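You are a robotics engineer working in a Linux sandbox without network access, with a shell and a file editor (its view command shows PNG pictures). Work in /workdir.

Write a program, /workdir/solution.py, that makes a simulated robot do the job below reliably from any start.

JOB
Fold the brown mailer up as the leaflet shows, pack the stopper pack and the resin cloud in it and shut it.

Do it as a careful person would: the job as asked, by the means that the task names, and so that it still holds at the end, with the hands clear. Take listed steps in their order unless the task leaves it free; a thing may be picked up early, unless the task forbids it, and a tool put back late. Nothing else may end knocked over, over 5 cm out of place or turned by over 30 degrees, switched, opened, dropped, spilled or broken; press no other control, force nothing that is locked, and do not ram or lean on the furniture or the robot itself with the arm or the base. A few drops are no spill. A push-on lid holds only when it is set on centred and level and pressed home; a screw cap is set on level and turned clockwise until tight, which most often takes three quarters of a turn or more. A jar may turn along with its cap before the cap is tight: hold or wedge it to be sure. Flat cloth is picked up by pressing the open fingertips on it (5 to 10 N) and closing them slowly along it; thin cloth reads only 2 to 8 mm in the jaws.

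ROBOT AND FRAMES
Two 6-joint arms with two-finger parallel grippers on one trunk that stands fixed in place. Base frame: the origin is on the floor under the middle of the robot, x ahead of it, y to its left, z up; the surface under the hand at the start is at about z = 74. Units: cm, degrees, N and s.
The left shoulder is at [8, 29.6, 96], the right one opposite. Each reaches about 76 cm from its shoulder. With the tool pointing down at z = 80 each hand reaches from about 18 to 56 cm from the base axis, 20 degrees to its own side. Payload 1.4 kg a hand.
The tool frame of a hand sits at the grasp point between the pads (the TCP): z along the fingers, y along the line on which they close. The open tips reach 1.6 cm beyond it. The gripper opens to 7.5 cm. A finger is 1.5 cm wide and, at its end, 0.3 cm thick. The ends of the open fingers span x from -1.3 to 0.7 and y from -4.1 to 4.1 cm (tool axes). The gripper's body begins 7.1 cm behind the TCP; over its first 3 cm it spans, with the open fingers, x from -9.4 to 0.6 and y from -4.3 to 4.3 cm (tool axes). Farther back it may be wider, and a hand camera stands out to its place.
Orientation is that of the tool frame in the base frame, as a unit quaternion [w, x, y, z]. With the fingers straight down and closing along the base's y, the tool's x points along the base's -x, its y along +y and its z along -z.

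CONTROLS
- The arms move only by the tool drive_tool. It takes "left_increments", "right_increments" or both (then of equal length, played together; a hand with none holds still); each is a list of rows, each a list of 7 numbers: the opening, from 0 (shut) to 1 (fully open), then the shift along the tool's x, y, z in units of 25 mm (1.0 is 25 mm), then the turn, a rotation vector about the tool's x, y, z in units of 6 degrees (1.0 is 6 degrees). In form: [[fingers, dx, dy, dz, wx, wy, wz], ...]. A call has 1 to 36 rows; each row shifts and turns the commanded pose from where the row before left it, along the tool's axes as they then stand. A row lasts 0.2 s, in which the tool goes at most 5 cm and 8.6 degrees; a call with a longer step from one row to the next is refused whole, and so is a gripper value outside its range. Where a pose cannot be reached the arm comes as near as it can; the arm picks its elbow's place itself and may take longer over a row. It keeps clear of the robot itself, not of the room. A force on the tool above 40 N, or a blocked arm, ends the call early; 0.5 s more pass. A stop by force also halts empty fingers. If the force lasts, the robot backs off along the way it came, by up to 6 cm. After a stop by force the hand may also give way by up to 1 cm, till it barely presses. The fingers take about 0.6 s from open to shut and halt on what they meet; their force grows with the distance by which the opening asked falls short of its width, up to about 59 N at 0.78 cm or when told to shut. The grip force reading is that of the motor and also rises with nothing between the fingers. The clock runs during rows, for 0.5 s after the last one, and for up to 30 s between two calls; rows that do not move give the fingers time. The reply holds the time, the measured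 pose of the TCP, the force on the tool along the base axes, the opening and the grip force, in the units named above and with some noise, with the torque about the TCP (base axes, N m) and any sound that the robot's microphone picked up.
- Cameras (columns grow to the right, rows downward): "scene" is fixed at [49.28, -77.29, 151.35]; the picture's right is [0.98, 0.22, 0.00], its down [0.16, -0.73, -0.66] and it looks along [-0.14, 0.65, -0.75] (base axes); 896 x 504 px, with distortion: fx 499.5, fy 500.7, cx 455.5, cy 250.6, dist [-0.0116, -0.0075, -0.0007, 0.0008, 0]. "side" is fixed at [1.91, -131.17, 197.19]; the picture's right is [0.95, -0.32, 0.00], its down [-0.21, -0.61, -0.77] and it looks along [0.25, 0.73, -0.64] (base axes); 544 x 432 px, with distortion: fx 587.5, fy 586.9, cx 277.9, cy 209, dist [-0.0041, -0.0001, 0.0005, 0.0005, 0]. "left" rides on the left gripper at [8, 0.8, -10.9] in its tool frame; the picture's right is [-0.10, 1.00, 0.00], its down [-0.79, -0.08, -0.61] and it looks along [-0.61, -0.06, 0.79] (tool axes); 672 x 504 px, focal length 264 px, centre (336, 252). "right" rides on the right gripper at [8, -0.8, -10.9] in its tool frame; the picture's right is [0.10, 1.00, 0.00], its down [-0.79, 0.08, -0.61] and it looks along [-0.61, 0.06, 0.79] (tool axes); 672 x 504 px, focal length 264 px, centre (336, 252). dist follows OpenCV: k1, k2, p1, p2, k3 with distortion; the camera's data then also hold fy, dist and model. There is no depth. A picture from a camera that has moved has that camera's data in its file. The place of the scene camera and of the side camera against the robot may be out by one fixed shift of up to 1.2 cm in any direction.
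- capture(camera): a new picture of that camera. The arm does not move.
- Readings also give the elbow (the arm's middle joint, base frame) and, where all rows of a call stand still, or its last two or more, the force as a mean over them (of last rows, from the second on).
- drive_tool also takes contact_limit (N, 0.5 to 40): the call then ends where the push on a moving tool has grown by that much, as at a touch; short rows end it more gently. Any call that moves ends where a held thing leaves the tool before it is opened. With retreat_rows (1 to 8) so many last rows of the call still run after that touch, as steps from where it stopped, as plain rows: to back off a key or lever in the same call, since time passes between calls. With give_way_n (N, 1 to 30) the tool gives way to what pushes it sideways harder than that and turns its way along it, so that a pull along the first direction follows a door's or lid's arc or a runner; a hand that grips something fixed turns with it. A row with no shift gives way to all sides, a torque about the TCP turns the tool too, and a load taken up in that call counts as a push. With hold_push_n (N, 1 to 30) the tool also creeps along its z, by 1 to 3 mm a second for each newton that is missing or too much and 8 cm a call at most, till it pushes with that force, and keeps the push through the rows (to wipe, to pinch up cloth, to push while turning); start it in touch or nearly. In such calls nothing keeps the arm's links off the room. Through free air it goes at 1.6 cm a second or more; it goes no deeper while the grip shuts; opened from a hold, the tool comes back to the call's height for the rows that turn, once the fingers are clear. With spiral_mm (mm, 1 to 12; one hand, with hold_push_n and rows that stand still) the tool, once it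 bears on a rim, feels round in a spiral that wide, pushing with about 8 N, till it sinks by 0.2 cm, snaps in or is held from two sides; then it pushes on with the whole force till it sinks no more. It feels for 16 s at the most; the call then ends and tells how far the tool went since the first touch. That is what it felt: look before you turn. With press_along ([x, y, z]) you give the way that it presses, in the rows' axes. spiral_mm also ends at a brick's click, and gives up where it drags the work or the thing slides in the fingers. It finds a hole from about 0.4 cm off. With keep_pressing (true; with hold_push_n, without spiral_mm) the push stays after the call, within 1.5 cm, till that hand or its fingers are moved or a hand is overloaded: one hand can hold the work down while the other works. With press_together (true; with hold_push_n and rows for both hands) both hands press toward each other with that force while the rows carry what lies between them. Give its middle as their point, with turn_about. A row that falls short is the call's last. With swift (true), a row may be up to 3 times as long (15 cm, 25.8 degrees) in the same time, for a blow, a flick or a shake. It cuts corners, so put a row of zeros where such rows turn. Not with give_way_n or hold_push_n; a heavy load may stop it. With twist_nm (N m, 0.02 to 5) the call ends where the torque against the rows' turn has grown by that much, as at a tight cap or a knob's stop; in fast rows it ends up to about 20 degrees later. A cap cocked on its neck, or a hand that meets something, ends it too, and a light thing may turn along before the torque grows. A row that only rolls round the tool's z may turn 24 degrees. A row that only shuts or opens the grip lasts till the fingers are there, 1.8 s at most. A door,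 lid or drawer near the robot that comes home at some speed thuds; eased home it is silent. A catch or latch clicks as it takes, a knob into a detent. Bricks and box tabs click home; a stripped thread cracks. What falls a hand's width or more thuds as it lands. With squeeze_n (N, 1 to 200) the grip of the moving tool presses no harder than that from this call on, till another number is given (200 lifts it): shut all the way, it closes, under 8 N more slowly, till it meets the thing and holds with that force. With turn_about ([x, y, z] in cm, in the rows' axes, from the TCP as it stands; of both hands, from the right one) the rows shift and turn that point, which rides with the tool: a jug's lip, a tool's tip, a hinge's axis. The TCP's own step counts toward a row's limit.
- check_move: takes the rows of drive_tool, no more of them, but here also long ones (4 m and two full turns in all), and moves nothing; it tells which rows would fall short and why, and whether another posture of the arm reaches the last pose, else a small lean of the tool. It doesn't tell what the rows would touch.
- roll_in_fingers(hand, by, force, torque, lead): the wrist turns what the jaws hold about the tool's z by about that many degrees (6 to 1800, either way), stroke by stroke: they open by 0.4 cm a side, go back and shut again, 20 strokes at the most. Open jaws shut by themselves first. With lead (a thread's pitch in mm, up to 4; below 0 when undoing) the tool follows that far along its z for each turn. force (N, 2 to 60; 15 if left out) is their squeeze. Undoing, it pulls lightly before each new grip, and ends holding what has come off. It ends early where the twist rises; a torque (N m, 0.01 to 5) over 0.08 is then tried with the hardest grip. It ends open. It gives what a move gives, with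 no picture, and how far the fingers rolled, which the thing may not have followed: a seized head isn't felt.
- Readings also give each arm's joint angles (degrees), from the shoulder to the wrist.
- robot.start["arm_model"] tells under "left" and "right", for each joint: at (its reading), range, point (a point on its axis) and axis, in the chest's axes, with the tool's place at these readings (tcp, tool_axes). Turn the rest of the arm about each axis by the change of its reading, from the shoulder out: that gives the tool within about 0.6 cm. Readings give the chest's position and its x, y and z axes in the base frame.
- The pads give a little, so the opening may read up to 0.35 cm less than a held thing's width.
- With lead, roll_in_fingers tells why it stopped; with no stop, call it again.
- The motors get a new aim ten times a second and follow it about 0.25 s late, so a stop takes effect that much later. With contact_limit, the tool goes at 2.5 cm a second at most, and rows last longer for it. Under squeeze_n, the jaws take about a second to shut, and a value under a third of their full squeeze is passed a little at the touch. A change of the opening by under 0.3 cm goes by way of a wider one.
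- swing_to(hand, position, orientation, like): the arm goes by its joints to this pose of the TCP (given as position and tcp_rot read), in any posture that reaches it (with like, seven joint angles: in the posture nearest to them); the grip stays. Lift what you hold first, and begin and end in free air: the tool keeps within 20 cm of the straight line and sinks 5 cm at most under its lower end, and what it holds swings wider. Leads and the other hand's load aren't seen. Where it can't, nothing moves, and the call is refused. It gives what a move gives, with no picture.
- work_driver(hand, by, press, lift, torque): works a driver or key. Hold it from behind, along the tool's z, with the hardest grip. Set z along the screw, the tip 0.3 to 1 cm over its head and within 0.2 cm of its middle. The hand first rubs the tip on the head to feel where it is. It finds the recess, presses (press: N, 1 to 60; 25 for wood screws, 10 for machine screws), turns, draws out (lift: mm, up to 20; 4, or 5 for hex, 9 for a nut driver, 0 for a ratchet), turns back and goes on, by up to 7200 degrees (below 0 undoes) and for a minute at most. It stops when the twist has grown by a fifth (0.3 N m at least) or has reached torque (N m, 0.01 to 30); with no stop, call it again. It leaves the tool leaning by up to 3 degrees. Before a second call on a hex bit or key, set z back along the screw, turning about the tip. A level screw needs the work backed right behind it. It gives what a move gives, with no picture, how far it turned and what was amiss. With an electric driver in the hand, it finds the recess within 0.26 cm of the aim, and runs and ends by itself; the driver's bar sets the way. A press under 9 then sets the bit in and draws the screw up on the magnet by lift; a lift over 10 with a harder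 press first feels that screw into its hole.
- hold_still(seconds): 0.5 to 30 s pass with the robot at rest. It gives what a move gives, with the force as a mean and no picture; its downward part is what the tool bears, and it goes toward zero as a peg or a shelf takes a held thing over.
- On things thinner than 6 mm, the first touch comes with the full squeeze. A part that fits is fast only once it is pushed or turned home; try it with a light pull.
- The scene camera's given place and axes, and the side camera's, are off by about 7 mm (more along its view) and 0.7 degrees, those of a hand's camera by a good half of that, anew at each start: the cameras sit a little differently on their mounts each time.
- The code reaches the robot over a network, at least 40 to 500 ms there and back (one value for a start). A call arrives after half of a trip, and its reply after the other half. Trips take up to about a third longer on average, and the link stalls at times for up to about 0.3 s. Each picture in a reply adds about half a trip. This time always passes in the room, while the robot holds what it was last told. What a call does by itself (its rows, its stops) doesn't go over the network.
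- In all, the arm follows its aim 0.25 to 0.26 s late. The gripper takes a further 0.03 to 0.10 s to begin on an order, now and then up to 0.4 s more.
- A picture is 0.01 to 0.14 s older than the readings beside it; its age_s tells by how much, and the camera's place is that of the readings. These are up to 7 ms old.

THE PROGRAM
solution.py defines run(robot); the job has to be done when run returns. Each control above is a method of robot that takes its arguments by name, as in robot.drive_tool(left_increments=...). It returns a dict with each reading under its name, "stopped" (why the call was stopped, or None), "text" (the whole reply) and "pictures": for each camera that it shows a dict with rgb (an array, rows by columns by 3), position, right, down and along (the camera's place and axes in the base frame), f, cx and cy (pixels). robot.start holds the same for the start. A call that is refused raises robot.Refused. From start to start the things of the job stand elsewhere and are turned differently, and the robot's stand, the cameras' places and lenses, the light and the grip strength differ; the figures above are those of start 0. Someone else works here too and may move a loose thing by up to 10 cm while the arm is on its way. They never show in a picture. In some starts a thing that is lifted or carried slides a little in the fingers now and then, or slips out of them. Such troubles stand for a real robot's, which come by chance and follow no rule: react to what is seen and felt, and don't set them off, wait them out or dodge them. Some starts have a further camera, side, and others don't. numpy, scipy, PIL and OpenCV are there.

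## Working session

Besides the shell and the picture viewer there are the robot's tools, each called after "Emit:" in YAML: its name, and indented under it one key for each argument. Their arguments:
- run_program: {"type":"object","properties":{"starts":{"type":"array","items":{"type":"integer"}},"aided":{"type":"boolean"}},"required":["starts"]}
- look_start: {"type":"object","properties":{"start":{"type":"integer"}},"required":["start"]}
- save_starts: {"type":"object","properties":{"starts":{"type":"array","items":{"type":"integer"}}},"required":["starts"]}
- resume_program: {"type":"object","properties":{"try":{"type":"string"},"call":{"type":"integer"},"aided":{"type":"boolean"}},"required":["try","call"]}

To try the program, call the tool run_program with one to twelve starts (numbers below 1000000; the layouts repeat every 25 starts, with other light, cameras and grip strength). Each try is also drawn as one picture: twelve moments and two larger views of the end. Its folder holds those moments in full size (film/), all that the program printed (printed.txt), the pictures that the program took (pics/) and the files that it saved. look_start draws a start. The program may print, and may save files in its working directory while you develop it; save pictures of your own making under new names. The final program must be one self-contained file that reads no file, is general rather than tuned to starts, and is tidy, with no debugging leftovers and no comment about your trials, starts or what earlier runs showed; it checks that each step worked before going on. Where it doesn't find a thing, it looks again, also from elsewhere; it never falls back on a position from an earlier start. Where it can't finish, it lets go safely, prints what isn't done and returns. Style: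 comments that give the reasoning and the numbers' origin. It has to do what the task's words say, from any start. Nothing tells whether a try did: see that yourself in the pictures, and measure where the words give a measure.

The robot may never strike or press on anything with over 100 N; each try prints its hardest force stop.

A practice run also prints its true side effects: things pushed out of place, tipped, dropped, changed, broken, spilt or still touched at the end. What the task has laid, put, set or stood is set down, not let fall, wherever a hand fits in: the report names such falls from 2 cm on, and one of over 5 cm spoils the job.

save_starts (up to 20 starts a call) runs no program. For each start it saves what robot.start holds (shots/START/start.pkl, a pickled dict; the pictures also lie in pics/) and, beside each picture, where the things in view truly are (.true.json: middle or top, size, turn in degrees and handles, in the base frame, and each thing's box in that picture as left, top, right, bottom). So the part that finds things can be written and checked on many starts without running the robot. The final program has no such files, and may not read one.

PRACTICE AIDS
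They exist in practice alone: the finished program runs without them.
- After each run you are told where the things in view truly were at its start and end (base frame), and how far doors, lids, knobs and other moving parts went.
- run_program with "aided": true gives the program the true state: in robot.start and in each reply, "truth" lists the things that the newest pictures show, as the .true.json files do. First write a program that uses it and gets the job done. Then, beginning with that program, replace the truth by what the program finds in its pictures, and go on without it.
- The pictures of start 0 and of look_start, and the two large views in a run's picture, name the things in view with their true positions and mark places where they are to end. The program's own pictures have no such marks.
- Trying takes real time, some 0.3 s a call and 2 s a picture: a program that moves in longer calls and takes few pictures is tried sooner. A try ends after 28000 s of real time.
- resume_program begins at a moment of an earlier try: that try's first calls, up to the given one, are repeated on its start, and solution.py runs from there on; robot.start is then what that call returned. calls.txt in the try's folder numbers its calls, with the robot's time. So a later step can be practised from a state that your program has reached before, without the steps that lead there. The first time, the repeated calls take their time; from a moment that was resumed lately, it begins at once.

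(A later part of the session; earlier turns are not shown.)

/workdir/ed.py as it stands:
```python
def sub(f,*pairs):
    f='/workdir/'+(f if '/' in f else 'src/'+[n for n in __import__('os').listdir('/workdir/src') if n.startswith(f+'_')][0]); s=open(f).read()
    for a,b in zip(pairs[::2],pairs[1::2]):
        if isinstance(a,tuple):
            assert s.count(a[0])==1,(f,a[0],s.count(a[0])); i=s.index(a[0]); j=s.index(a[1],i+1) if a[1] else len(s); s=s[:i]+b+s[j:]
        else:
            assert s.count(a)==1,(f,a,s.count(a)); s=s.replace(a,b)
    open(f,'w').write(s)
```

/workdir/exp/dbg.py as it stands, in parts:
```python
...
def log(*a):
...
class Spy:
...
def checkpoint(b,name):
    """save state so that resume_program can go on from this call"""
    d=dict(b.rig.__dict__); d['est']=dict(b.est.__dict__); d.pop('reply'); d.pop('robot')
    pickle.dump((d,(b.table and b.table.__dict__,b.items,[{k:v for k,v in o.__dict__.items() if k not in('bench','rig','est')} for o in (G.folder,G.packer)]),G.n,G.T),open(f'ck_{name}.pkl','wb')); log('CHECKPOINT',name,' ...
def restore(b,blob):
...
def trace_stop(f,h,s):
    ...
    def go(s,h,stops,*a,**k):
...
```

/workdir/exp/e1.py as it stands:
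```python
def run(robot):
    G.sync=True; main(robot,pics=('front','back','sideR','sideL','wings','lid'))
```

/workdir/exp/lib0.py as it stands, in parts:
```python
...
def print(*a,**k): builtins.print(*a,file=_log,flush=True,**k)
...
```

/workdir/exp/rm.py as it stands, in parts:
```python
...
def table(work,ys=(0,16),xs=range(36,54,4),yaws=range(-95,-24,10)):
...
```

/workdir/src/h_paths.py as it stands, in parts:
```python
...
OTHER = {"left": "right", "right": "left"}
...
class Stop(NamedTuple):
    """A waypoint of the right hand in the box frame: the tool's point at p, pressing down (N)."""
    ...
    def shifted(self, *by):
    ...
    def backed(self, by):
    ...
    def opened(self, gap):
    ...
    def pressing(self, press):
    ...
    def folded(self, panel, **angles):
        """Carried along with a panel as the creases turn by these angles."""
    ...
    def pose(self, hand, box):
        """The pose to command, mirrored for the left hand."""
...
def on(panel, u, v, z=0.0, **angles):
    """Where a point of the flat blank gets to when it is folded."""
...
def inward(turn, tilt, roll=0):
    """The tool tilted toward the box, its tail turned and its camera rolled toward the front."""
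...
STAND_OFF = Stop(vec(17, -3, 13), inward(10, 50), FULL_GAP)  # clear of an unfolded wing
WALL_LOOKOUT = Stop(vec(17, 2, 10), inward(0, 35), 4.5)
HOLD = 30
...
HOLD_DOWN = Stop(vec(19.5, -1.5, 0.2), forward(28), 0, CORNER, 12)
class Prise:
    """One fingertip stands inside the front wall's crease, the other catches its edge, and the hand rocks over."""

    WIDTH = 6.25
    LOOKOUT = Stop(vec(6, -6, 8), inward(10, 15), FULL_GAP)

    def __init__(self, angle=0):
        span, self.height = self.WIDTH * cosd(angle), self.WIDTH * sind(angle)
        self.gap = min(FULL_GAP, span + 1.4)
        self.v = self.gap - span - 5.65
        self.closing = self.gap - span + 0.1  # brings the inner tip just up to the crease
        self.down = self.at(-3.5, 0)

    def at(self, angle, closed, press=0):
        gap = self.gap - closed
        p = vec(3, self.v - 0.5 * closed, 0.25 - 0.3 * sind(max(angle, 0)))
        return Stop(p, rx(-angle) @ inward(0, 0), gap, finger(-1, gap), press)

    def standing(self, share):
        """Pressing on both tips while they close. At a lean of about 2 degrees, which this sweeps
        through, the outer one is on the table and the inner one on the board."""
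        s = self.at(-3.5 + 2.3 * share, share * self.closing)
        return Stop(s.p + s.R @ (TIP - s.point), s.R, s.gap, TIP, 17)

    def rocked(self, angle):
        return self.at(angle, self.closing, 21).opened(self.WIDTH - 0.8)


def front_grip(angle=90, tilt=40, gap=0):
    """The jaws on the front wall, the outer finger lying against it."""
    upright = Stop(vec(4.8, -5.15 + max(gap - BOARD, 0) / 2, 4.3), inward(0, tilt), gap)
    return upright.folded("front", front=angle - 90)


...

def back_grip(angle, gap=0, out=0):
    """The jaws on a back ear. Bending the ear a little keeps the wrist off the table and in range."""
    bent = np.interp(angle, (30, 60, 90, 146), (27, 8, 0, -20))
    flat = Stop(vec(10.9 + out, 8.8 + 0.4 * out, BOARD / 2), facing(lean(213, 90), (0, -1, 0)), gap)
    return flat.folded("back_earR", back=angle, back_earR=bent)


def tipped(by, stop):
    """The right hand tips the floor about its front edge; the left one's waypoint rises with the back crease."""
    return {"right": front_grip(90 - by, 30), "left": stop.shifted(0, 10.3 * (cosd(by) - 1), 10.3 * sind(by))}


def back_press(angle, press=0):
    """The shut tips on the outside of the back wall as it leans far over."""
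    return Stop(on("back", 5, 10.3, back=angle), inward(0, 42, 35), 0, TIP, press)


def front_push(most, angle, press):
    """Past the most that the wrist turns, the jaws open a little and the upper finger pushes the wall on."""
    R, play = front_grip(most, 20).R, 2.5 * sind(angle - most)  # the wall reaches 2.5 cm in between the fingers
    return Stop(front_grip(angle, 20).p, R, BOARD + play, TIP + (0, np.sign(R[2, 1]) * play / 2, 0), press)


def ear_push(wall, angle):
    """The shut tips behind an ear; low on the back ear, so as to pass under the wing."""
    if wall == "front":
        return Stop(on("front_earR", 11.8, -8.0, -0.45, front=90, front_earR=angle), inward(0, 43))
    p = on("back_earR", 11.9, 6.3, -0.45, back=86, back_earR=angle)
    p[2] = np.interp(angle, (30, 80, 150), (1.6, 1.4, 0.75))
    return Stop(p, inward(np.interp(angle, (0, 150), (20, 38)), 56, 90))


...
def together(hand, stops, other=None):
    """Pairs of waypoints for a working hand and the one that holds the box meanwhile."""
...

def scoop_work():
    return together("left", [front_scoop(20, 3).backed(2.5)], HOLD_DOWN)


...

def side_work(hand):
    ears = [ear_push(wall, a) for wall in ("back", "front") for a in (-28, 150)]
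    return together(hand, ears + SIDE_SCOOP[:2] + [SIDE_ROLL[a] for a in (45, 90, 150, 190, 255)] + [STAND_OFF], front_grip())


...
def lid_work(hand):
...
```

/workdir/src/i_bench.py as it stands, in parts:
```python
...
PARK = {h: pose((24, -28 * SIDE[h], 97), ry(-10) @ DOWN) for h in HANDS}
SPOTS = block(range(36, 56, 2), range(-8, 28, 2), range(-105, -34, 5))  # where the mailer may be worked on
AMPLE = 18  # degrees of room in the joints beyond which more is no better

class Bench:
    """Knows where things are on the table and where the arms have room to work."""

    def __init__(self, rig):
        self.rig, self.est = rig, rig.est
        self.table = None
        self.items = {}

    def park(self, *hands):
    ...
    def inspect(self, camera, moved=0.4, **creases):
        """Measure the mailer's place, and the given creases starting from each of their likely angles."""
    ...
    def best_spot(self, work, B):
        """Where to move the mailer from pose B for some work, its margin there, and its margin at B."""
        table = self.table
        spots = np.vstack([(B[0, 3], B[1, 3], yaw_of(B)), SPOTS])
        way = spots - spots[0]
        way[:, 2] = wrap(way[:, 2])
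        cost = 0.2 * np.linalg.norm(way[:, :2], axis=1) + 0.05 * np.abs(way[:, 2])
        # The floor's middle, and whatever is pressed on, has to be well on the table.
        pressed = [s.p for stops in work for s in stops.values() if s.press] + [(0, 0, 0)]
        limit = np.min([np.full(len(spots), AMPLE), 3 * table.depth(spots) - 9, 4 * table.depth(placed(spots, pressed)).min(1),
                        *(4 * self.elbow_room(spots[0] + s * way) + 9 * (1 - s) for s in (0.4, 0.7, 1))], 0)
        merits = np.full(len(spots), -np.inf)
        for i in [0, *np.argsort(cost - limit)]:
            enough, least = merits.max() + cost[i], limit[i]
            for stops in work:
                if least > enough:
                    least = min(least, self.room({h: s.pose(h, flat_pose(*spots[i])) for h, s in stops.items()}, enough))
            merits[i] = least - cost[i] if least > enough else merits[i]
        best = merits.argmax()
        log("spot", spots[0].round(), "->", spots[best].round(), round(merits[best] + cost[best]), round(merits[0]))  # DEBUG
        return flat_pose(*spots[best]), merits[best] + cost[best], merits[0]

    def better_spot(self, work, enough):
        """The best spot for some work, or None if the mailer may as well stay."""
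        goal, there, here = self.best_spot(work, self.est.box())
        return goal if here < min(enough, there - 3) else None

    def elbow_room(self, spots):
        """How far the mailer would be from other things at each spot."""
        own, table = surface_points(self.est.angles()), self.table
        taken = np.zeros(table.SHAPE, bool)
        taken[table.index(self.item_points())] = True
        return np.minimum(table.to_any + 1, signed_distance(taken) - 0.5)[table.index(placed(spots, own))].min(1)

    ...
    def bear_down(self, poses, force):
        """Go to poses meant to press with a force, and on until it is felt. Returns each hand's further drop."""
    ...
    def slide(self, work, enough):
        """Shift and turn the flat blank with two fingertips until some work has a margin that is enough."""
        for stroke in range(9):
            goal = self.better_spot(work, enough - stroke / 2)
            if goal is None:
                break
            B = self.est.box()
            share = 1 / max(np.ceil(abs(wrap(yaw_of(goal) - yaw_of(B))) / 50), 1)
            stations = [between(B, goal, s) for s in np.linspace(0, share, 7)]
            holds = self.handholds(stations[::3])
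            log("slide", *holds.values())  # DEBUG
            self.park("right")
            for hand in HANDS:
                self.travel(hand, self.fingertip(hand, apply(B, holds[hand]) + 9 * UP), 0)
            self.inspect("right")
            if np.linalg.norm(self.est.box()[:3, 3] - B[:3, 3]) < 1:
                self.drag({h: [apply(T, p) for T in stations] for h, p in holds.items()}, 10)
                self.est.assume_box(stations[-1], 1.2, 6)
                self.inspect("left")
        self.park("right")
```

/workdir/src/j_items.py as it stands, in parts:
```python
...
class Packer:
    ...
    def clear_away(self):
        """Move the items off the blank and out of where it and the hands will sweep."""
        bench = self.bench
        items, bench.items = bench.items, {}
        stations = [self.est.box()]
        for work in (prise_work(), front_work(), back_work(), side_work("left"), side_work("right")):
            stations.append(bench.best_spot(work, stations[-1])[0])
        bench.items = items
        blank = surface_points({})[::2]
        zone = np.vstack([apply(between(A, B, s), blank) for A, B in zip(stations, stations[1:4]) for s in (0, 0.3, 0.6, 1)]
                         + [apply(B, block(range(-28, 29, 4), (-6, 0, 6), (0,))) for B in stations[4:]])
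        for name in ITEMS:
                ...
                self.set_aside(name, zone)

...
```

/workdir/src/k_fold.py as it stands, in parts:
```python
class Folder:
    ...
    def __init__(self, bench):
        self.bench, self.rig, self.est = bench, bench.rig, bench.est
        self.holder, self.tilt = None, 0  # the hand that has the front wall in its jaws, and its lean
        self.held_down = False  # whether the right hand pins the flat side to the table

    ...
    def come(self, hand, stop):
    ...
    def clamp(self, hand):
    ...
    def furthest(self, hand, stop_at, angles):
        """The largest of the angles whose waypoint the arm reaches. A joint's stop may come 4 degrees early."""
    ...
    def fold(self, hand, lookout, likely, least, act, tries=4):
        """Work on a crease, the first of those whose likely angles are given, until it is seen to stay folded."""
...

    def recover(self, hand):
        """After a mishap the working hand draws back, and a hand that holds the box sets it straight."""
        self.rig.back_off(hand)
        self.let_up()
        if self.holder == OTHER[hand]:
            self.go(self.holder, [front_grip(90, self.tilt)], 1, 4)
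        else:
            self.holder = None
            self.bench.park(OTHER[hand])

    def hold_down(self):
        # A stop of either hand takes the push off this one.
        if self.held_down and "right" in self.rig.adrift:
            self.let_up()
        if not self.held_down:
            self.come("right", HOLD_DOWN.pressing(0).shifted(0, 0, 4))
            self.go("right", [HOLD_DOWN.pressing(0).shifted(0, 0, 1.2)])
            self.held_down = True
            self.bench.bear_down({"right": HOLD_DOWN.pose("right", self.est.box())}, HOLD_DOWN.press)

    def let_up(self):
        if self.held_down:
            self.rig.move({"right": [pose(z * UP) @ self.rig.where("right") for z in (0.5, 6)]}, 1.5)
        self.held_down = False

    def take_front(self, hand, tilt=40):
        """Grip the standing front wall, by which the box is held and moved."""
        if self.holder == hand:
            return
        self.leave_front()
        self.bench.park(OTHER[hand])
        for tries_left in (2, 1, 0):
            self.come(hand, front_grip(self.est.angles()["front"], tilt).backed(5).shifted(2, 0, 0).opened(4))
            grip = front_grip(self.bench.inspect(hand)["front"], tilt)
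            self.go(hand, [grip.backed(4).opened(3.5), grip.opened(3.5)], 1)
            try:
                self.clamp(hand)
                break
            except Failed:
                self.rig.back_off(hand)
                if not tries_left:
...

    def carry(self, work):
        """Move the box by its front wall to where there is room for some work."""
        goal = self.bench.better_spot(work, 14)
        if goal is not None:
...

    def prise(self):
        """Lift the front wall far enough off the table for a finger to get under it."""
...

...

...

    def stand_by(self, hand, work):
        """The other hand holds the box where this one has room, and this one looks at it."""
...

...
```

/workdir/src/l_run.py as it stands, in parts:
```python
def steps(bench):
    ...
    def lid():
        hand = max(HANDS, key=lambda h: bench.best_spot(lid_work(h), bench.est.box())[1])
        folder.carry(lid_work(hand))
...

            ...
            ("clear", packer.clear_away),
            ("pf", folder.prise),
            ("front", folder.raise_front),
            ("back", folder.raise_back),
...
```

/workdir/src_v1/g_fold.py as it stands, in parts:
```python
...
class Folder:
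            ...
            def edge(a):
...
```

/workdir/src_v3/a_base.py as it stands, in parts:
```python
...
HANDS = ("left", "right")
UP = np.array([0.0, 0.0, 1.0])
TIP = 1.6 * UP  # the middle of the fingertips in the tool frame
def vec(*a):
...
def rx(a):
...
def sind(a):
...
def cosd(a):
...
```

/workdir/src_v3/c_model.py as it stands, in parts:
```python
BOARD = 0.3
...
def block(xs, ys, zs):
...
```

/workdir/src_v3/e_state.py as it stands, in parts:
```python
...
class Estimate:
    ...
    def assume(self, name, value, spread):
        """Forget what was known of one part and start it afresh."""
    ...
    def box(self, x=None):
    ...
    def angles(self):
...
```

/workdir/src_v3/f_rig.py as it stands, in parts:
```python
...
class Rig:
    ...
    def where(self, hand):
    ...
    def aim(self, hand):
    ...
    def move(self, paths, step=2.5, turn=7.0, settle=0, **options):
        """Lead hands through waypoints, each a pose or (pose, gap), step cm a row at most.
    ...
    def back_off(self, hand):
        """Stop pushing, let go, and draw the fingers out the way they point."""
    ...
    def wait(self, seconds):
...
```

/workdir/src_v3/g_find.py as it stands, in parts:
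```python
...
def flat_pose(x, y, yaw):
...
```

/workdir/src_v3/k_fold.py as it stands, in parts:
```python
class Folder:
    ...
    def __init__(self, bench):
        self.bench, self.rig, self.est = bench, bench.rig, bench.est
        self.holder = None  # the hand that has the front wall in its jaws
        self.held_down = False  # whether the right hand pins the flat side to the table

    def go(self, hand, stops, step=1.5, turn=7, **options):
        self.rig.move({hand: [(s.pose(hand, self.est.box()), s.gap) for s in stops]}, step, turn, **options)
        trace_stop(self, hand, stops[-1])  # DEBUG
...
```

```bash
cd /workdir; cat > /tmp/a.py <<'EOF'
exec(open('/workdir/exp/rm.py').read())
for t in (8,0):
    sc=front_grip(50, t, 3).shifted(*on("front", 0, -11.4, front=20) - on("front", 0, -11.4, front=50)).backed(2.5)
    table(together("left", [Prise().at(42, 1.5), Prise().down])+together("left",[sc],HOLD_DOWN),xs=range(36,48,2))
    table(together("left", [front_grip(a, t) for a in (138, 90)]),xs=range(36,48,4))
EOF
python3 /tmp/a.py
```

```text
       -95    -85    -75    -65    -55    -45    -35    -25 |    -95    -85    -75    -65    -55    -45    -35    -25
 36 -11Cpl -13Cpl -13Cpl -10Cpl  -7Cpl  -7Cpl  -7Cpl -16Cl4 | -11Cpl -13Cpl -13Cpl -10Cpl  -7Cpl  -7Cpl  -7Cpl  -7Cpl
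 38 -14Al4  -7Al4  -7Cpl  -7Cpl  -7Cpl  -7Cpl  -7Cpl -15Cl4 |  -3Cl3  -5Cpl  -7Cpl  -7Cpl  -7Cpl  -7Cpl  -7Cpl  -6Cpl
 40 -24Al4 -21Al4  -7Al4  -4Cpl  -7Cpl  -7Cpl  -4Cpl -15Cld |  -0Cl3  -1Cpl  -1Cpl  -4Cpl  -7Cpl  -7Cpl  -4Cpl -15Crd
 42 -25Al4 -22Al4 -18Al4  -6Al4   1Cpl   1Cpl   4Cpl -19Cld |  -2Al4   0Al4   4Al4   4Cpl   1Cpl   1Cpl  -3Crd -25Crd
 44 -25Al4 -22Al4 -18Al4 -13Al4  -7Al4   9Cpl   1Cl4 -24Cld |  -7Al4  -5Al4  -2Al4   3Al4   9Cpl   9Cpl -14Crd -36Crd
 46 -35Ald -31Ald -26Ald -19Ald -11Ald  -1Ald  -4Cl4 -29Cld | -15Al4 -13Al4  -9Al4  -3Al4   4Al4  -2Crd -24Crd -46Crd
       -95    -85    -75    -65    -55    -45    -35    -25 |    -95    -85    -75    -65    -55    -45    -35    -25
 36 -28Al4 -20Al4  -2Al4  13Al4      +  14Bpl  11Bpl   9Bpl |  -8Al4  -3Al4   3Al4   9Al4      +  14Bpl  11Bpl   9Bpl
 40 -31Ald -26Al4 -21Al4  -2Al4      +      +      +      + | -24Al4 -16Al4  -8Al4  -0Al4   9Al4      +      +      +
 44 -53Ald -42Ald -29Ald -17Al4  -1Al4      +      +      + | -34Al4 -32Al4 -30Al4 -15Al4  -2Al4  10Al4      +      +
       -95    -85    -75    -65    -55    -45    -35    -25 |    -95    -85    -75    -65    -55    -45    -35    -25
 36 -11Cpl -11Cpl  -9Cpl  -8Cpl  -7Cpl  -7Cpl -16Cl4 -23Cld | -11Cpl -11Cpl  -9Cpl  -7Cpl  -7Cpl  -7Cpl  -7Cpl  -7Cpl
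 38 -14Al4  -7Al4  -7Cpl  -7Cpl  -7Cpl  -7Cpl -15Cl4 -27Cld |  -4Cpl  -4Cpl  -7Cpl  -7Cpl  -7Cpl  -7Cpl  -7Cpl  -5Crd
 40 -24Al4 -21Al4  -7Al4  -4Cpl  -5Cpl  -3Cpl -14Cl4 -31Cld |  -1Cpl  -1Cpl   0Cpl  -4Cpl  -5Cpl  -3Cpl   1Cpl -15Crd
 42 -25Al4 -22Al4 -18Al4  -6Al4   3Cpl   5Cpl -13Cld -36Cld |  -2Al4   0Al4   4Al4   4Cpl   3Cpl   5Cpl  -3Crd -25Crd
 44 -25Al4 -22Al4 -18Al4 -13Al4  -7Al4   7Cl4 -18Cld -41Cld |  -7Al4  -5Al4  -2Al4   3Al4  10Al4   9Crd -14Crd -36Crd
 46 -35Ald -31Ald -26Ald -19Ald -11Ald  -1Ald -23Cld -47Cld | -15Al4 -13Al4  -9Al4  -3Al4   4Al4  -2Crd -24Crd -46Crd
       -95    -85    -75    -65    -55    -45    -35    -25 |    -95    -85    -75    -65    -55    -45    -35    -25
 36 -30Al4 -27Al4 -17Al4  -1Al4  13Al4      +      +      + |  -9Al4  -6Al4  -1Al4   4Al4  11Al4      +      +      +
 40 -38Ald -30Ald -25Al4 -20Al4  -1Al4      +      +      + | -26Al4 -20Al4 -14Al4  -7Al4   1Al4  10Al4      +      +
 44 -59Ald -51Ald -41Ald -29Ald -16Al4  -2Al4      +      + | -34Al4 -33Al4 -31Al4 -29Al4 -13Al4  -1Al4  11Al4      +
```

```bash
cd /workdir; cat > /tmp/e.py <<'EOF'
from ed import sub
sub('h','vec(6, -6, 8), inward(10, 15)','vec(8, -6, 8), inward(10, 15)','p = vec(3, self.v','p = vec(6, self.v',
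('def front_grip(','def back_grip('),
'''def front_grip(angle=90, gap=0, u=4.8, tilt=40):
    """The jaws on the front wall, the outer finger lying against it, leaving room for the other hand."""
    upright = Stop(vec(u, -5.15 + max(gap - BOARD, 0) / 2, 4.3), inward(0, tilt), gap)
    return upright.folded("front", front=angle - 90)


def front_bend(angle=90, gap=0):
    """The grip for bending that wall, just beside its thumb notch."""
    return front_grip(angle, gap, 2.4, 20)


def front_scoop(angle, gap):
    """The outer finger under the low front wall; leaning further than for 50 degrees, the wrist meets the robot."""
    return front_bend(50, gap).shifted(*on("front", 0, -11.4, front=angle) - on("front", 0, -11.4, front=50))


''',
('def tipped(','def ear_push('),
'''def tipped(by, stop):
    """A waypoint raised along with the back crease as the floor is tipped about its front edge."""
    return stop.shifted(0, 10.3 * (cosd(by) - 1), 10.3 * sind(by))


def back_press(angle, press=0):
    """The shut tips on the outside of the back wall as it leans far over."""
    return Stop(on("back", 5, 10.3, back=angle), inward(0, 22, 35), 0, TIP, press)


def front_push(most, angle, press):
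    """Past the most that the wrist turns, the jaws open a little and the upper finger pushes the wall on."""
    R, play = front_bend(most).R, 2.5 * sind(angle - most)  # the wall reaches 2.5 cm in between the fingers
    return Stop(front_bend(angle).p, R, BOARD + play, TIP + (0, np.sign(R[2, 1]) * play / 2, 0), press)


''',
('def scoop_work():','def side_work('),
'''def scoop_work(hand):
    return together(hand, [front_scoop(20, 3).backed(2.8)], HOLD_DOWN)


def prise_work(hand):
    return together(hand, [Prise().at(42, 1.5), Prise().down]) + scoop_work(hand)


def front_work(hand):
    return together(hand, [front_bend(138), front_bend(90)])


def back_work(hand):
    return (together(hand, [back_grip(132)], back_press(132).shifted(0, 1, 3))
            + together(hand, [tipped(35, back_grip(35, 6, 5))], front_grip(55))
            + together(hand, [back_grip(35)], HOLD_DOWN) + together(OTHER[hand], [front_grip()]))


''')
sub('i','range(-8, 28, 2), range(-105, -34, 5))','range(-16, 28, 2), range(-150, -29, 5))','block(range(36, 56, 2)','block(range(34, 54, 2)',
'''class Bench:''','''class Spot(NamedTuple):
    """A pose for the mailer, the margin of some work there, that less the cost of the way, and the margin now."""

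    pose: np.ndarray
    margin: float
    merit: float
    present: float


class Bench:''',
'"""Where to move the mailer from pose B for some work, its margin there, and its margin at B."""','"""Where to move the mailer from pose B for some work."""',
'return flat_pose(*spots[best]), merits[best] + cost[best], merits[0]','return Spot(flat_pose(*spots[best]), merits[best] + cost[best], merits[best], merits[0])',
('        goal, there, here =','    def elbow_room'),
'''        spot = self.best_spot(work, self.est.box())
        return spot.pose if spot.present < min(enough, spot.margin - 3) else None

    def best_hand(self, work_of, B):
        """The hand that has more room for some work, and the mailer's pose for it."""
        spots = {hand: self.best_spot(work_of(hand), B) for hand in HANDS}
        hand = max(HANDS, key=lambda h: spots[h].merit)
        return hand, spots[hand].pose

''',
'''        self.park("right")


''' if False else '''                self.inspect("left")
        self.park("right")
''','''                self.inspect("left")
''','''            if goal is None:
                break
''','''            if goal is None:
                return
''')
sub('j',
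('        for work in (prise_work()','        bench.items = items'),
'''        hand, spot = bench.best_hand(prise_work, stations[0])
        stations += [spot, bench.best_spot(front_work(hand), spot).pose]
        stations += [bench.best_hand(back_work, stations[-1])[1]]
        stations += [bench.best_spot(side_work(hand), stations[-1]).pose for hand in HANDS]
''')
sub('k',
('        self.holder, self.tilt = None, 0','    def go('),
'''        self.holder = None  # the hand that has the front wall in its jaws
        self.grip_at = front_grip  # its waypoint for each angle of that wall
        self.pin = None  # the hand that pins a flat side to the table

''',
('    def recover(','    def carry('),
'''    def recover(self, hand):
        """After a mishap the working hand draws back, and a hand that holds the box sets it straight."""
        self.rig.back_off(hand)
        self.let_up()
        if self.holder == OTHER[hand]:
            self.go(self.holder, [self.grip_at()], 1, 4)
        else:
            self.holder = None
            self.bench.park(OTHER[hand])

    def hold_down(self, hand):
        self.come(hand, HOLD_DOWN.pressing(0).shifted(0, 0, 4))
        self.go(hand, [HOLD_DOWN.pressing(0).shifted(0, 0, 1.2)])
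        self.pin = hand
        self.bench.bear_down({hand: HOLD_DOWN.pose(hand, self.est.box())}, HOLD_DOWN.press)

    def let_up(self):
        if self.pin:
            hand, self.pin = self.pin, None
            self.rig.move({hand: [pose(z * UP) @ self.rig.where(hand) for z in (0.5, 6)]}, 1.5)

    def take_front(self, hand, grip_at=front_grip):
        """Grip the standing front wall, by which the box is held and moved."""
        if self.holder == hand:
            return
        self.leave_front()
        self.bench.park(OTHER[hand])
        for tries_left in (2, 1, 0):
            self.come(hand, grip_at(self.est.angles()["front"]).backed(5).shifted(2, 0, 0).opened(4))
            grip = grip_at(self.bench.inspect(hand)["front"])
            self.go(hand, [grip.backed(4).opened(3.5), grip.opened(3.5)], 1)
            try:
                self.clamp(hand)
                break
            except Failed:
                self.rig.back_off(hand)
                if not tries_left:
                    raise
        self.stand_up(hand, grip_at, self.est.angles()["front"])

    def stand_up(self, hand, grip_at, angle):
        self.go(hand, [grip_at(a) for a in np.linspace(angle, 90, 5)], 1)
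        self.est.assume("front", 90, 2)
        self.holder, self.grip_at = hand, grip_at

    def leave_front(self):
        if self.holder:
            hand, self.holder = self.holder, None
            self.rig.move({hand: [(None, 3), self.rig.aim(hand) @ pose(-6 * UP)]}, 1.5)

''',
'goal = self.bench.better_spot(work, 14)','goal = self.bench.better_spot(work + [{self.holder: self.grip_at()}], 14)',
('    def prise(','    def stand_by('),
'''    def prise(self, hand):
        """Lift the front wall far enough off the table for a finger to get under it."""
        def act():
            self.bench.slide(prise_work(hand), 7)
            self.bench.park(OTHER[hand])
            path = Prise(max(self.est.angles()["front"], 0))
            self.come(hand, path.down.shifted(0, 0, 6))
            self.bench.inspect(hand, 0.3)
            self.go(hand, [path.down.shifted(0, 0, 1.2 + path.height)], 2.5)
            self.bench.inspect(hand, 0.3)
            self.go(hand, [path.down.shifted(0, 0, 0.8)], 0.6)
            drop = self.bench.bear_down({hand: path.standing(0).pose(hand, self.est.box())}, 17)[hand]
            closing = [path.standing(s).shifted(0, 0, -drop) for s in (0.25, 0.5, 0.75, 1)]
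            self.go(hand, [s for s in closing for _ in range(2)], settle=2, squeeze_n=25)
            by = self.furthest(hand, path.rocked, range(30, 56, 2))
            # Lifting the edge takes 4 N; a squeeze of 12 N holds it by friction without buckling the card.
            self.go(hand, [closing[-1].opened(path.rocked(0).gap)], settle=2, squeeze_n=12)
            self.go(hand, [path.rocked(a).shifted(0, 0, -drop) for a in np.linspace(0, by, 8)], 2, 8)
            self.rig.wait(5)
            rest = 0.56 * (by - 10)
            free = path.at(rest, path.closing).opened(path.gap)._replace(point=path.down.point)
            self.go(hand, [path.rocked(rest).pressing(15), *[free.pressing(15)] * 3,
                           free.shifted(0, 0, 0.35), free.shifted(3, 0, 1.8)], 0.6, 4)

        self.fold(hand, Prise.LOOKOUT, {"front": (22, 30, 12, 2)}, 16, act, 7)

    def scoop_front(self, hand):
        """Get the low front wall into the jaws and stand it up."""
        self.bench.slide(scoop_work(hand), 2)
        self.hold_down(OTHER[hand])
        self.come(hand, Stop(vec(7, -11, 7), rx(25) @ inward(0, 20), 3))
        angle = self.bench.inspect(hand)["front"]
        under = front_scoop(angle, 3).shifted(0, -0.5, 0)
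        self.go(hand, [under.backed(2.8), under], 1)
        self.go(hand, [front_scoop(angle, 1.4), front_scoop(50, 0.4)], 0.5)
        self.clamp(hand)
        self.let_up()
        self.bench.park(OTHER[hand])
        self.stand_up(hand, front_bend, 50)

    def raise_front(self):
        hand = self.bench.best_hand(prise_work, self.est.box())[0]

        def act():
            if self.est.angles()["front"] < 10:
                self.prise(hand)
            if self.est.angles()["front"] < 50:
                self.scoop_front(hand)
            self.take_front(hand, front_bend)
            self.carry(front_work(hand))
            most = self.furthest(hand, front_bend, range(120, 141))
            log("most", hand, most)  # DEBUG
            # From 140 degrees on the ears bear on the side panels, and it takes some 14 N more.
            push = [front_push(most, most + s * (152 - most), 14 * s) for s in (0.3, 0.6, 1)]
            self.go(hand, [front_bend(a) for a in np.linspace(90, most, 10)] + push, 1, 5)
            self.rig.wait(HOLD)
            self.go(hand, push[::-1] + [front_bend(a).opened(0.5) for a in np.linspace(most, 90, 6)], 1)
            self.leave_front()

        self.fold(hand, WALL_LOOKOUT, {"front": (90, 65, 40, 20)}, 82, act)

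    def take_back(self, hand):
        """Get the back wall's ear into the jaws; the other hand lifts a low one by tipping the blank."""
        angle, other = self.est.angles()["back"], OTHER[hand]
        by = min(50 - angle, 35) if angle < 45 else 0
        grip, tips = back_grip(angle + by), np.linspace(0, by, 6)
        self.take_front(other)
        self.carry(back_work(hand))
        self.come(hand, tipped(by, back_grip(angle + by, 6, 5.5)))
        self.bench.inspect(hand)
        self.go(other, [front_grip(90 - a) for a in tips], 1, 4, settle=2)
        self.go(hand, [tipped(by, back_grip(angle + by, 6, out)) for out in (4, 0)], 0.8)
        self.clamp(hand)
        self.rig.move({hand: [tipped(a, grip).pose(hand, self.est.box()) for a in tips[::-1]],
                       other: [front_grip(90 - a).pose(other, self.est.box()) for a in tips[::-1]]}, 0.6, 4)
        trace_stop(self, hand, grip)  # DEBUG
        self.leave_front()
        self.est.assume("back", angle + by, 5)
        return angle + by

    def raise_back(self):
        hand = self.bench.best_hand(back_work, self.est.box())[0]
        other = OTHER[hand]

        def act():
            start = self.take_back(hand)
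            self.hold_down(other)
            most = self.furthest(hand, back_grip, range(120, 138))
            log("most", hand, most)  # DEBUG
            self.go(hand, [back_grip(a) for a in np.linspace(start, most, 10)], 1, 5)
            self.est.assume("back", most, 5)
            # An ear cannot pass on the force for the last degrees, so the other hand presses on the wall itself.
            self.let_up()
            over = back_press(most).shifted(2, 2, 4)
            self.come(other, over)
            self.go(other, [back_press(most)], 1)
            self.go(hand, [back_grip(most, 3.5)])
            self.go(other, [back_press(145, 6), back_press(151, 18)], 0.3)
            self.rig.wait(HOLD)
            self.go(other, [back_press(most)], 0.4)
            self.go(hand, [back_grip(most, 0.5)], settle=2)
            self.go(other, [over], 2)
            self.bench.park(other)
            self.go(hand, [back_grip(a, 0.5) for a in np.linspace(most, 90, 6)] + [back_grip(90, 3), back_grip(90, 3, 5)], 1)

        self.fold(hand, STAND_OFF, {"back": (88, 65, 40, 20, 2)}, 84, act)

''')
sub('l','hand = max(HANDS, key=lambda h: bench.best_spot(lid_work(h), bench.est.box())[1])','hand = bench.best_hand(lid_work, bench.est.box())[0]','            ("pf", folder.prise),\n','')
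sub('exp/dbg.py',"if k not in('bench','rig','est')}","if k not in('bench','rig','est','grip_at')}")
sub('./dry',"'grip')): out","'grip','most')): out")
EOF
python3 /tmp/e.py; ./mk exp/e1.py; ./drys 0 2 11 13 19 20
```

```text
2 [623s cpu34] @survey spot[ 44 -10 -115]:6 grip resin cloud 14 left 0 35 grip to [40. 38.] 11.4 @clear spot[ 44 -10 -115]:6 most left 140 @front most left 137 @sideR grip stopper pack 14 right 180 35 grip resin cloud 14 left 0 29 @pack spot[ 42 -2 -85]:10 @end
0 [650s cpu50] @survey spot[ 42 6 -125]:3 grip resin cloud 14 left 0 0 grip to [40. 44.] 11.4 @clear spot[ 42 6 -125]:3 most left 140 @front most left 137 @sideR grip stopper pack 14 right 180 23 grip resin cloud 14 left 0 35 @pack spot[ 40 4 -85]:10 @end
11 [656s cpu28] @survey spot[ 46 -6 -45]:-2 spot[ 42 -16 -65]:-3 spot[ 44 -14 -45]:4 spot[ 46 -8 -65]:1 spot[ 38 -16 -105]:-9 spot[ 48 -6 -65]:4 spot[ 44 -8 -75]:-4 grip stopper pack 14 right 0 23 grip to [ 34. -38.] 11.5 @clear spot[ 46 -6 -45]:-2 spot[ 42 -16 -65]:-3 spot[ 46 -6 -45]:-2 spot[ 46 -10 -50]:4 spot[ 48 -8 -55]:6 spot[ 46 -12 -45]:7 most left 140 @front spot[ 46 -8 -65]:1 spot[ 42 -8 -95]:-10 spot[ 46 -8 -65]:1 most left 137 @sideR grip stopper pack 14 right 0 29 grip resin cloud 14 left 180 29 @pack spot[ 52 -10 -85]:10 spot[ 52 -10 -105]:10 @end
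13 [693s cpu34] @survey spot[ 42 -12 -100]:3 grip stopper pack 14 right 0 35 grip to [ 64. -32.] 10.0 grip resin cloud -29 left 0 48 grip resin cloud 14 left 0 41 grip to [64. 32.] 9.9 @clear spot[ 42 -12 -100]:3 most left 140 @front most left 137 @sideR grip stopper pack 14 right 0 35 grip resin cloud 14 left 0 35 @pack spot[ 46 -10 -85]:10 spot[ 46 -10 -100]:10 @end
19 [671s cpu43] @survey spot[ 44 22 -55]:11 spot[ 36 8 -30]:-29 spot[ 36 10 -40]:-23 spot[ 50 22 -105]:-17 grip stopper pack 1 left 180 48 grip stopper pack 14 left 180 35 grip to [56. 60.] 9.2 @clear spot[ 44 22 -55]:11 spot[ 36 8 -30]:-29 spot[ 44 22 -55]:11 most left 140 @front spot[ 36 10 -40]:-23 spot[ 50 22 -105]:-17 most right 137 @sideR grip stopper pack 14 left 180 35 grip resin cloud 14 left 180 35 !! close 165 -1.2 @pack spot[ 46 18 -70]:10 spot[ 46 18 -90]:10 @wings spot[ 46 16 -145]:7 @end
20 [667s cpu42] @survey spot[ 34 0 -40]:-14 spot[ 38 4 -50]:0 spot[ 44 18 -100]:3 grip stopper pack 14 right 180 35 grip to [ 64. -16.] 6.1 grip resin cloud 7 left 180 0 grip to [20. 46.] 12.9 @clear spot[ 34 0 -40]:-14 !! close 48 1.2 !! close 49 1.5 most left 140 !! close 59 1.2 @front spot[ 38 4 -50]:0 spot[ 44 18 -100]:3 spot[ 38 4 -50]:0 most left 120 route right 12 17 route right 18 25 route left 97 24 !! close 87 -1.8 @back route left 17 18 !! close 88 -0.0 @sideR grip stopper pack 14 right 180 35 grip resin cloud 14 left 180 29 !! close 161 -0.0 @pack spot[ 44 6 -80]:10 spot[ 44 6 -85]:10 @end
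```

```bash
cd /workdir; python3 -c "
import cv2,numpy as np
ims=[]
for s in (0,11,19,20):
    im=cv2.resize(cv2.imread(f'runs/063_start{s}/map.png'),None,fx=4,fy=4,interpolation=0)
    for x in range(0,100,20):
        for y in range(-60,90,20):
            r,c=(114-(x+10))*4,(164-(y+70))*4; cv2.circle(im,(c,r),2,(0,255,255),-1)
            if x in(0,) or y==-60: cv2.putText(im,f'{x},{y}',(c-20,r-4),0,.35,(0,160,255),1)
    ims.append(im)
cv2.imwrite('v/a.jpg',np.vstack([np.hstack(ims[:2]),np.hstack(ims[2:])]))"
```

```text
(no output)
```

View /workdir/v/a.jpg

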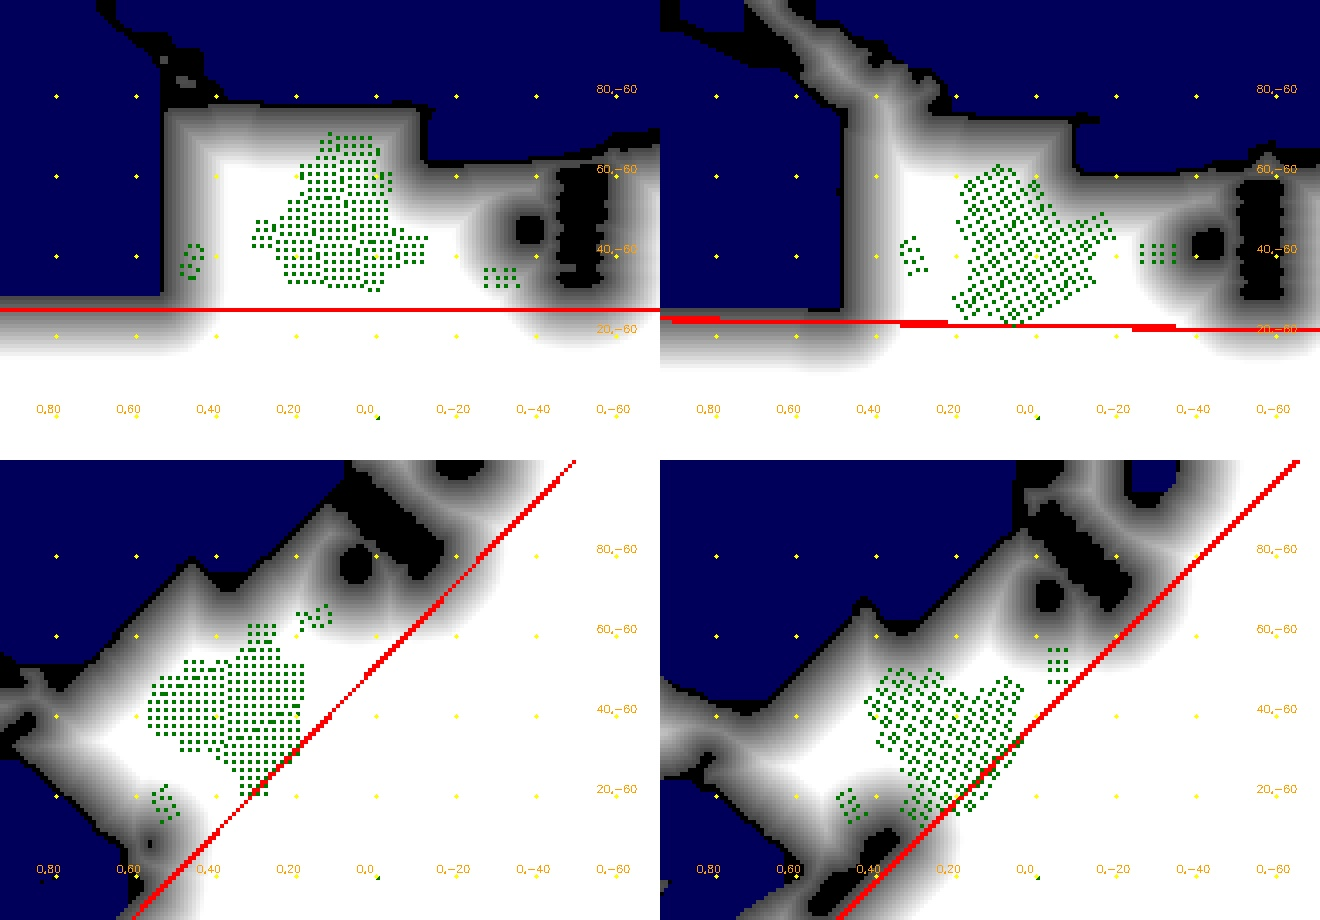

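```bash
cd /workdir; cat > /tmp/a.py <<'EOF'
exec(open('/workdir/exp/rm.py').read())
table(back_work('left'),xs=range(36,52,3),ys=(-16,-6)); table(back_work('left'),xs=range(36,52,3),ys=(4,14))
table(back_work('left')[1:]+[{'left':back_grip(132)}],xs=range(36,52,3),ys=(12,20))
EOF
python3 /tmp/a.py
```

```text
       -95    -85    -75    -65    -55    -45    -35    -25 |    -95    -85    -75    -65    -55    -45    -35    -25
 36  -8Br3   0Br3  -6Br6 -28Br6 -45Br6 -57Br6 -57Br6 -49Br6 |  -2Bpl   2Br3   7Br3   5Apl  -8Br6 -28Br6 -44Br6 -57Br6
 39 -14Cld   7Br3  -3Br6 -25Br6 -42Br6 -55Br6 -58Br6 -50Br6 |  -9Bl4   8Br3  14Br3  12Br6  -9Br6 -29Br6 -45Br6 -58Br6
 42 -31Cld   6Cld  -1Br6 -22Br6 -40Br6 -54Br6 -59Br6 -51Br6 | -20Cld  15Br3      +  11Br6 -10Br6 -29Br6 -45Br6 -58Br6
 45 -49Cld -12Cld  -0Br6 -21Br6 -38Br6 -53Br6 -60Br6 -51Br6 | -39Cld  -3Cld      +   8Ard -11Br6 -30Br6 -46Br6 -58Br6
 48 -67Cld -29Cld   1Br6 -19Br6 -37Br6 -51Br6 -61Br6 -52Br6 | -57Cld -21Cld   3Ard  -9Ard -19Ard -30Br6 -46Br6 -59Br6
 51 -84Cld -47Cld -10Cld -18Br6 -36Br6 -50Br6 -62Br6 -53Br6 | -75Cld -40Cld -14Ard -26Ard -36Ard -45Ard -52Ard -59Br6
       -95    -85    -75    -65    -55    -45    -35    -25 |    -95    -85    -75    -65    -55    -45    -35    -25
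 36  -7Bl4   5Bpl  12Al3   4Al3   0Al3  -9Apl -18Br6 -36Br6 | -33Al6 -17Al6   2Al6  -5Ard -18Ard -30Ard -43Al4 -51Ard
 39 -25Bl4   7Bl4      +  11Al3   4Apl  -7Ard -20Br6 -38Br6 | -34Bl4 -14Al6  -6Ard -19Ard -31Ard -43Ard -54Ard -64Ard
 42 -25Bl4  -2Bl4  13Ard   0Ard -11Ard -22Ard -32Ard -40Br6 | -33Bl4 -29Bl4 -20Ard -32Ard -45Ard -57Ard -67Ard -77Ard
 45 -37Cld -18Bl4  -3Ard -15Ard -27Ard -37Ard -47Ard -54Ard | -47Bld -28Bl4 -34Ard -46Ard -59Ard -70Ard -81Ard -90Ard
 48 -55Cld -24Cld -18Ard -31Ard -42Ard -53Ard -62Ard -69Ard | -64Bld -36Bld -48Ard -61Ard -73Ard -85Ard -95Ard -99Ard
 51 -73Cld -42Cld -34Ard -47Ard -58Ard -68Ard -77Ard -84Ard | -82Bld -54Bld -63Ard -76Ard -88Ard -99Ard -99Ard -99Ard
       -95    -85    -75    -65    -55    -45    -35    -25 |    -95    -85    -75    -65    -55    -45    -35    -25
 36 -26Dl6  -9Dl6  10Dl6   4Dl3  -5Dl3 -25Dl4 -23Dl4 -19Ar6 | -51Dl6 -38Dl6 -23Dl6  -6Dl6   1Dpl  -9Dpl -74Dl4 -99Dl4
 39 -33Al4  -9Al4   9Al4  11Dl3   2Dl3  -4Dl3  -6Dpl -22Ar6 | -47Dl6 -35Al4 -17Dl6   1Dl6   8Dl3  -3Crd -24Crd -44Crd
 42 -32Al4 -22Al4   4Al4      +   9Dl3   3Dl3 -12Crd -32Crd | -44Dl6 -34Al4 -15Al4   4Al4   3Crd -17Crd -38Crd -58Crd
 45 -44Ald -27Al4  -2Al4      +  13Crd  -8Crd -28Crd -47Crd | -57Ald -33Al4 -29Al4   0Al4 -11Crd -32Crd -53Crd -73Crd
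 48 -62Ald -33Ald -20Al4      +  -3Crd -24Crd -44Crd -63Crd | -74Ald -49Ald -27Al4  -7Crd -26Crd -47Crd -68Crd -87Crd
 51 -79Ald -50Bld -19Bld   1Crd -20Crd -40Crd -60Crd -79Crd | -91Ald -66Ald -37Ald -22Crd -42Crd -63Crd -83Crd -99Crd
```

```bash
cd /workdir; cat > /tmp/a.py <<'EOF'
exec(open('/workdir/exp/rm.py').read())
Y=range(-105,-54,10)
for hold in (front_grip(),Stop(vec(6.8,4.3,10.5),rx(6)@inward(0,60))):
  for h in HANDS:
    print(h); table([{**w,OTHER[h]:hold} for w in side_work(h)],xs=range(38,52,4),ys=(0,14,22),yaws=Y)
print('back w/o press and pin')
table(back_work('left')[1:2]+[{'left':back_grip(132)},{'left':back_grip(35),'right':front_grip()}],xs=range(38,52,4),ys=(0,14,22),yaws=range(-85,-34,10))
EOF
python3 /tmp/a.py
```

```text
left
      -105    -95    -85    -75    -65    -55 |   -105    -95    -85    -75    -65    -55 |   -105    -95    -85    -75    -65    -55
 38      +      +  11Epl  -7Epl -18Fl4 -99El4 |  -7Ll6   2Ll6  13Ll6  -3Fpl  -7Epl  -8Bpl | -20Cl6 -13Ll6  -6Ll6   3Ll6  -7Gpl  -7Gpl
 42      +      +      +   8Epl  -7Epl -46El4 |  -5Ll6   5Ll6      +  10Epl  -7Epl  -7Epl | -17Cl6  -9Ll6  -0Ll6  10Ll6   4Gpl  -6Epl
 46  13Ald      +      +      +   6Fpl  -6Epl |  -6Ald   8Ll6      +      +   6Epl  -6Epl | -25Ald  -6Ll6   4Ll6  13Ard  -4Ard -23Ard
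 50 -11Ald      +      +      +  14Kaa   1Fpl | -29Ald   4Ald      +      +   1Ard -19Ard | -47Ald -18Ald   8Ard  -6Ard -23Ard -43Ard
right
      -105    -95    -85    -75    -65    -55 |   -105    -95    -85    -75    -65    -55 |   -105    -95    -85    -75    -65    -55
 38  -7Epl  11Epl      +      +  11Lr6  -5Ard |  -7Epl  11Epl      +      +      + -18Ard |  -7Epl   7Al6      +      +  -1Ard -35Ard
 42   8Epl      +      +      +   3Ard -29Ard |   8Epl      +      +      +  -6Ard -41Ard |  -3Al6   9Al6  13Krd  11Ard -22Ard -57Ard
 46      +      +      +  13Ard -21Ard -54Ard |  12Kaa      +      +   5Ard -30Ard -65Ard |  -9Krd  -3Krd  -0Krd -11Ard -45Ard -80Ard
 50      +      +      + -11Ard -46Ard -78Ard |  12Al6      +      + -18Ard -53Ard -88Ard | -22Krd -17Krd -15Krd -33Ard -67Ard -99Ard
left
      -105    -95    -85    -75    -65    -55 |   -105    -95    -85    -75    -65    -55 |   -105    -95    -85    -75    -65    -55
 38      +      +  11Epl  -7Epl -18Fl4 -99El4 |  -7Ll6   2Ll6  13Ll6  -3Fpl  -7Epl  -9Ard | -20Cl6 -13Ll6  -6Ll6   3Ll6  -7Gpl -27Ard
 42      +      +      +   8Epl  -7Epl -46El4 |  -5Ll6   5Ll6      +  10Epl  -7Epl -32Ard | -17Cl6  -9Ll6  -0Ll6  10Ll6 -16Ard -49Ard
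 46  13Ald      +      +      + -10Ar4 -38Ard |  -6Ald   8Ll6      +  11Ard -21Ard -55Ard | -25Ald  -6Ll6   4Ll6  -7Ard -38Ard -71Ard
 50 -11Ald      +      +  -2Ard -34Ard -62Ard | -29Ald   4Ald      + -12Ard -45Ard -78Ard | -47Ald -18Ald  -0Ard -28Ard -60Ard -94Ard
right
      -105    -95    -85    -75    -65    -55 |   -105    -95    -85    -75    -65    -55 |   -105    -95    -85    -75    -65    -55
 38  -7Epl  11Epl      +      +  11Lr6  -5Ard |  -8Al6   6Al6      +      +      + -18Ard | -24Al6 -15Al6  -3Al6  12Al6  -1Ard -35Ard
 42   8Epl      +      +      +   3Ard -29Ard |  -8Al6   7Al6      +      +  -6Ard -41Ard | -23Al6 -12Al6   1Al6  11Ard -22Ard -57Ard
 46      +      +      +  13Ard -21Ard -54Ard |  -7Al6   8Al6      +   5Ard -30Ard -65Ard | -32Al4 -10Al6  -0Krd -11Ard -45Ard -80Ard
 50  -2Ald      +      + -11Ard -46Ard -78Ard | -21Al4   9Al6      + -18Ard -53Ard -88Ard | -31Al4 -22Al4 -15Krd -33Ard -67Ard -99Ard
back w/o press and pin
       -85    -75    -65    -55    -45    -35 |    -85    -75    -65    -55    -45    -35 |    -85    -75    -65    -55    -45    -35
 38  12Apl      +   9Bpl   3Bpl -10Ar6 -29Ar6 | -15Bl6   4Bl6  10Bl3   0Bl3  -8Bl4 -21Bl4 | -41Bl6 -26Bl6  -9Bl6  10Bl6  -6Crd -26Crd
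 42   6Al4      +      +   7Ar6 -13Ar6 -32Ar6 | -29Al4  -0Al4      +   9Bl3   2Bl3 -18Crd | -35Bl6 -22Al4  -1Bl6  -4Crd -24Crd -45Crd
 46 -13Al4      +      +   4Ar6 -16Ar6 -34Ar6 | -28Al4 -12Al4  14Al4   2Crd -19Crd -39Crd | -43Ald -30Al4  -8Al4 -23Crd -44Crd -65Crd
 50 -34Cld   2Cld      +   1Ar6 -18Ar6 -35Ar6 | -48Ald -21Al4   1Crd -19Crd -40Crd -60Crd | -65Ald -37Ald -23Crd -43Crd -64Crd -84Crd
```

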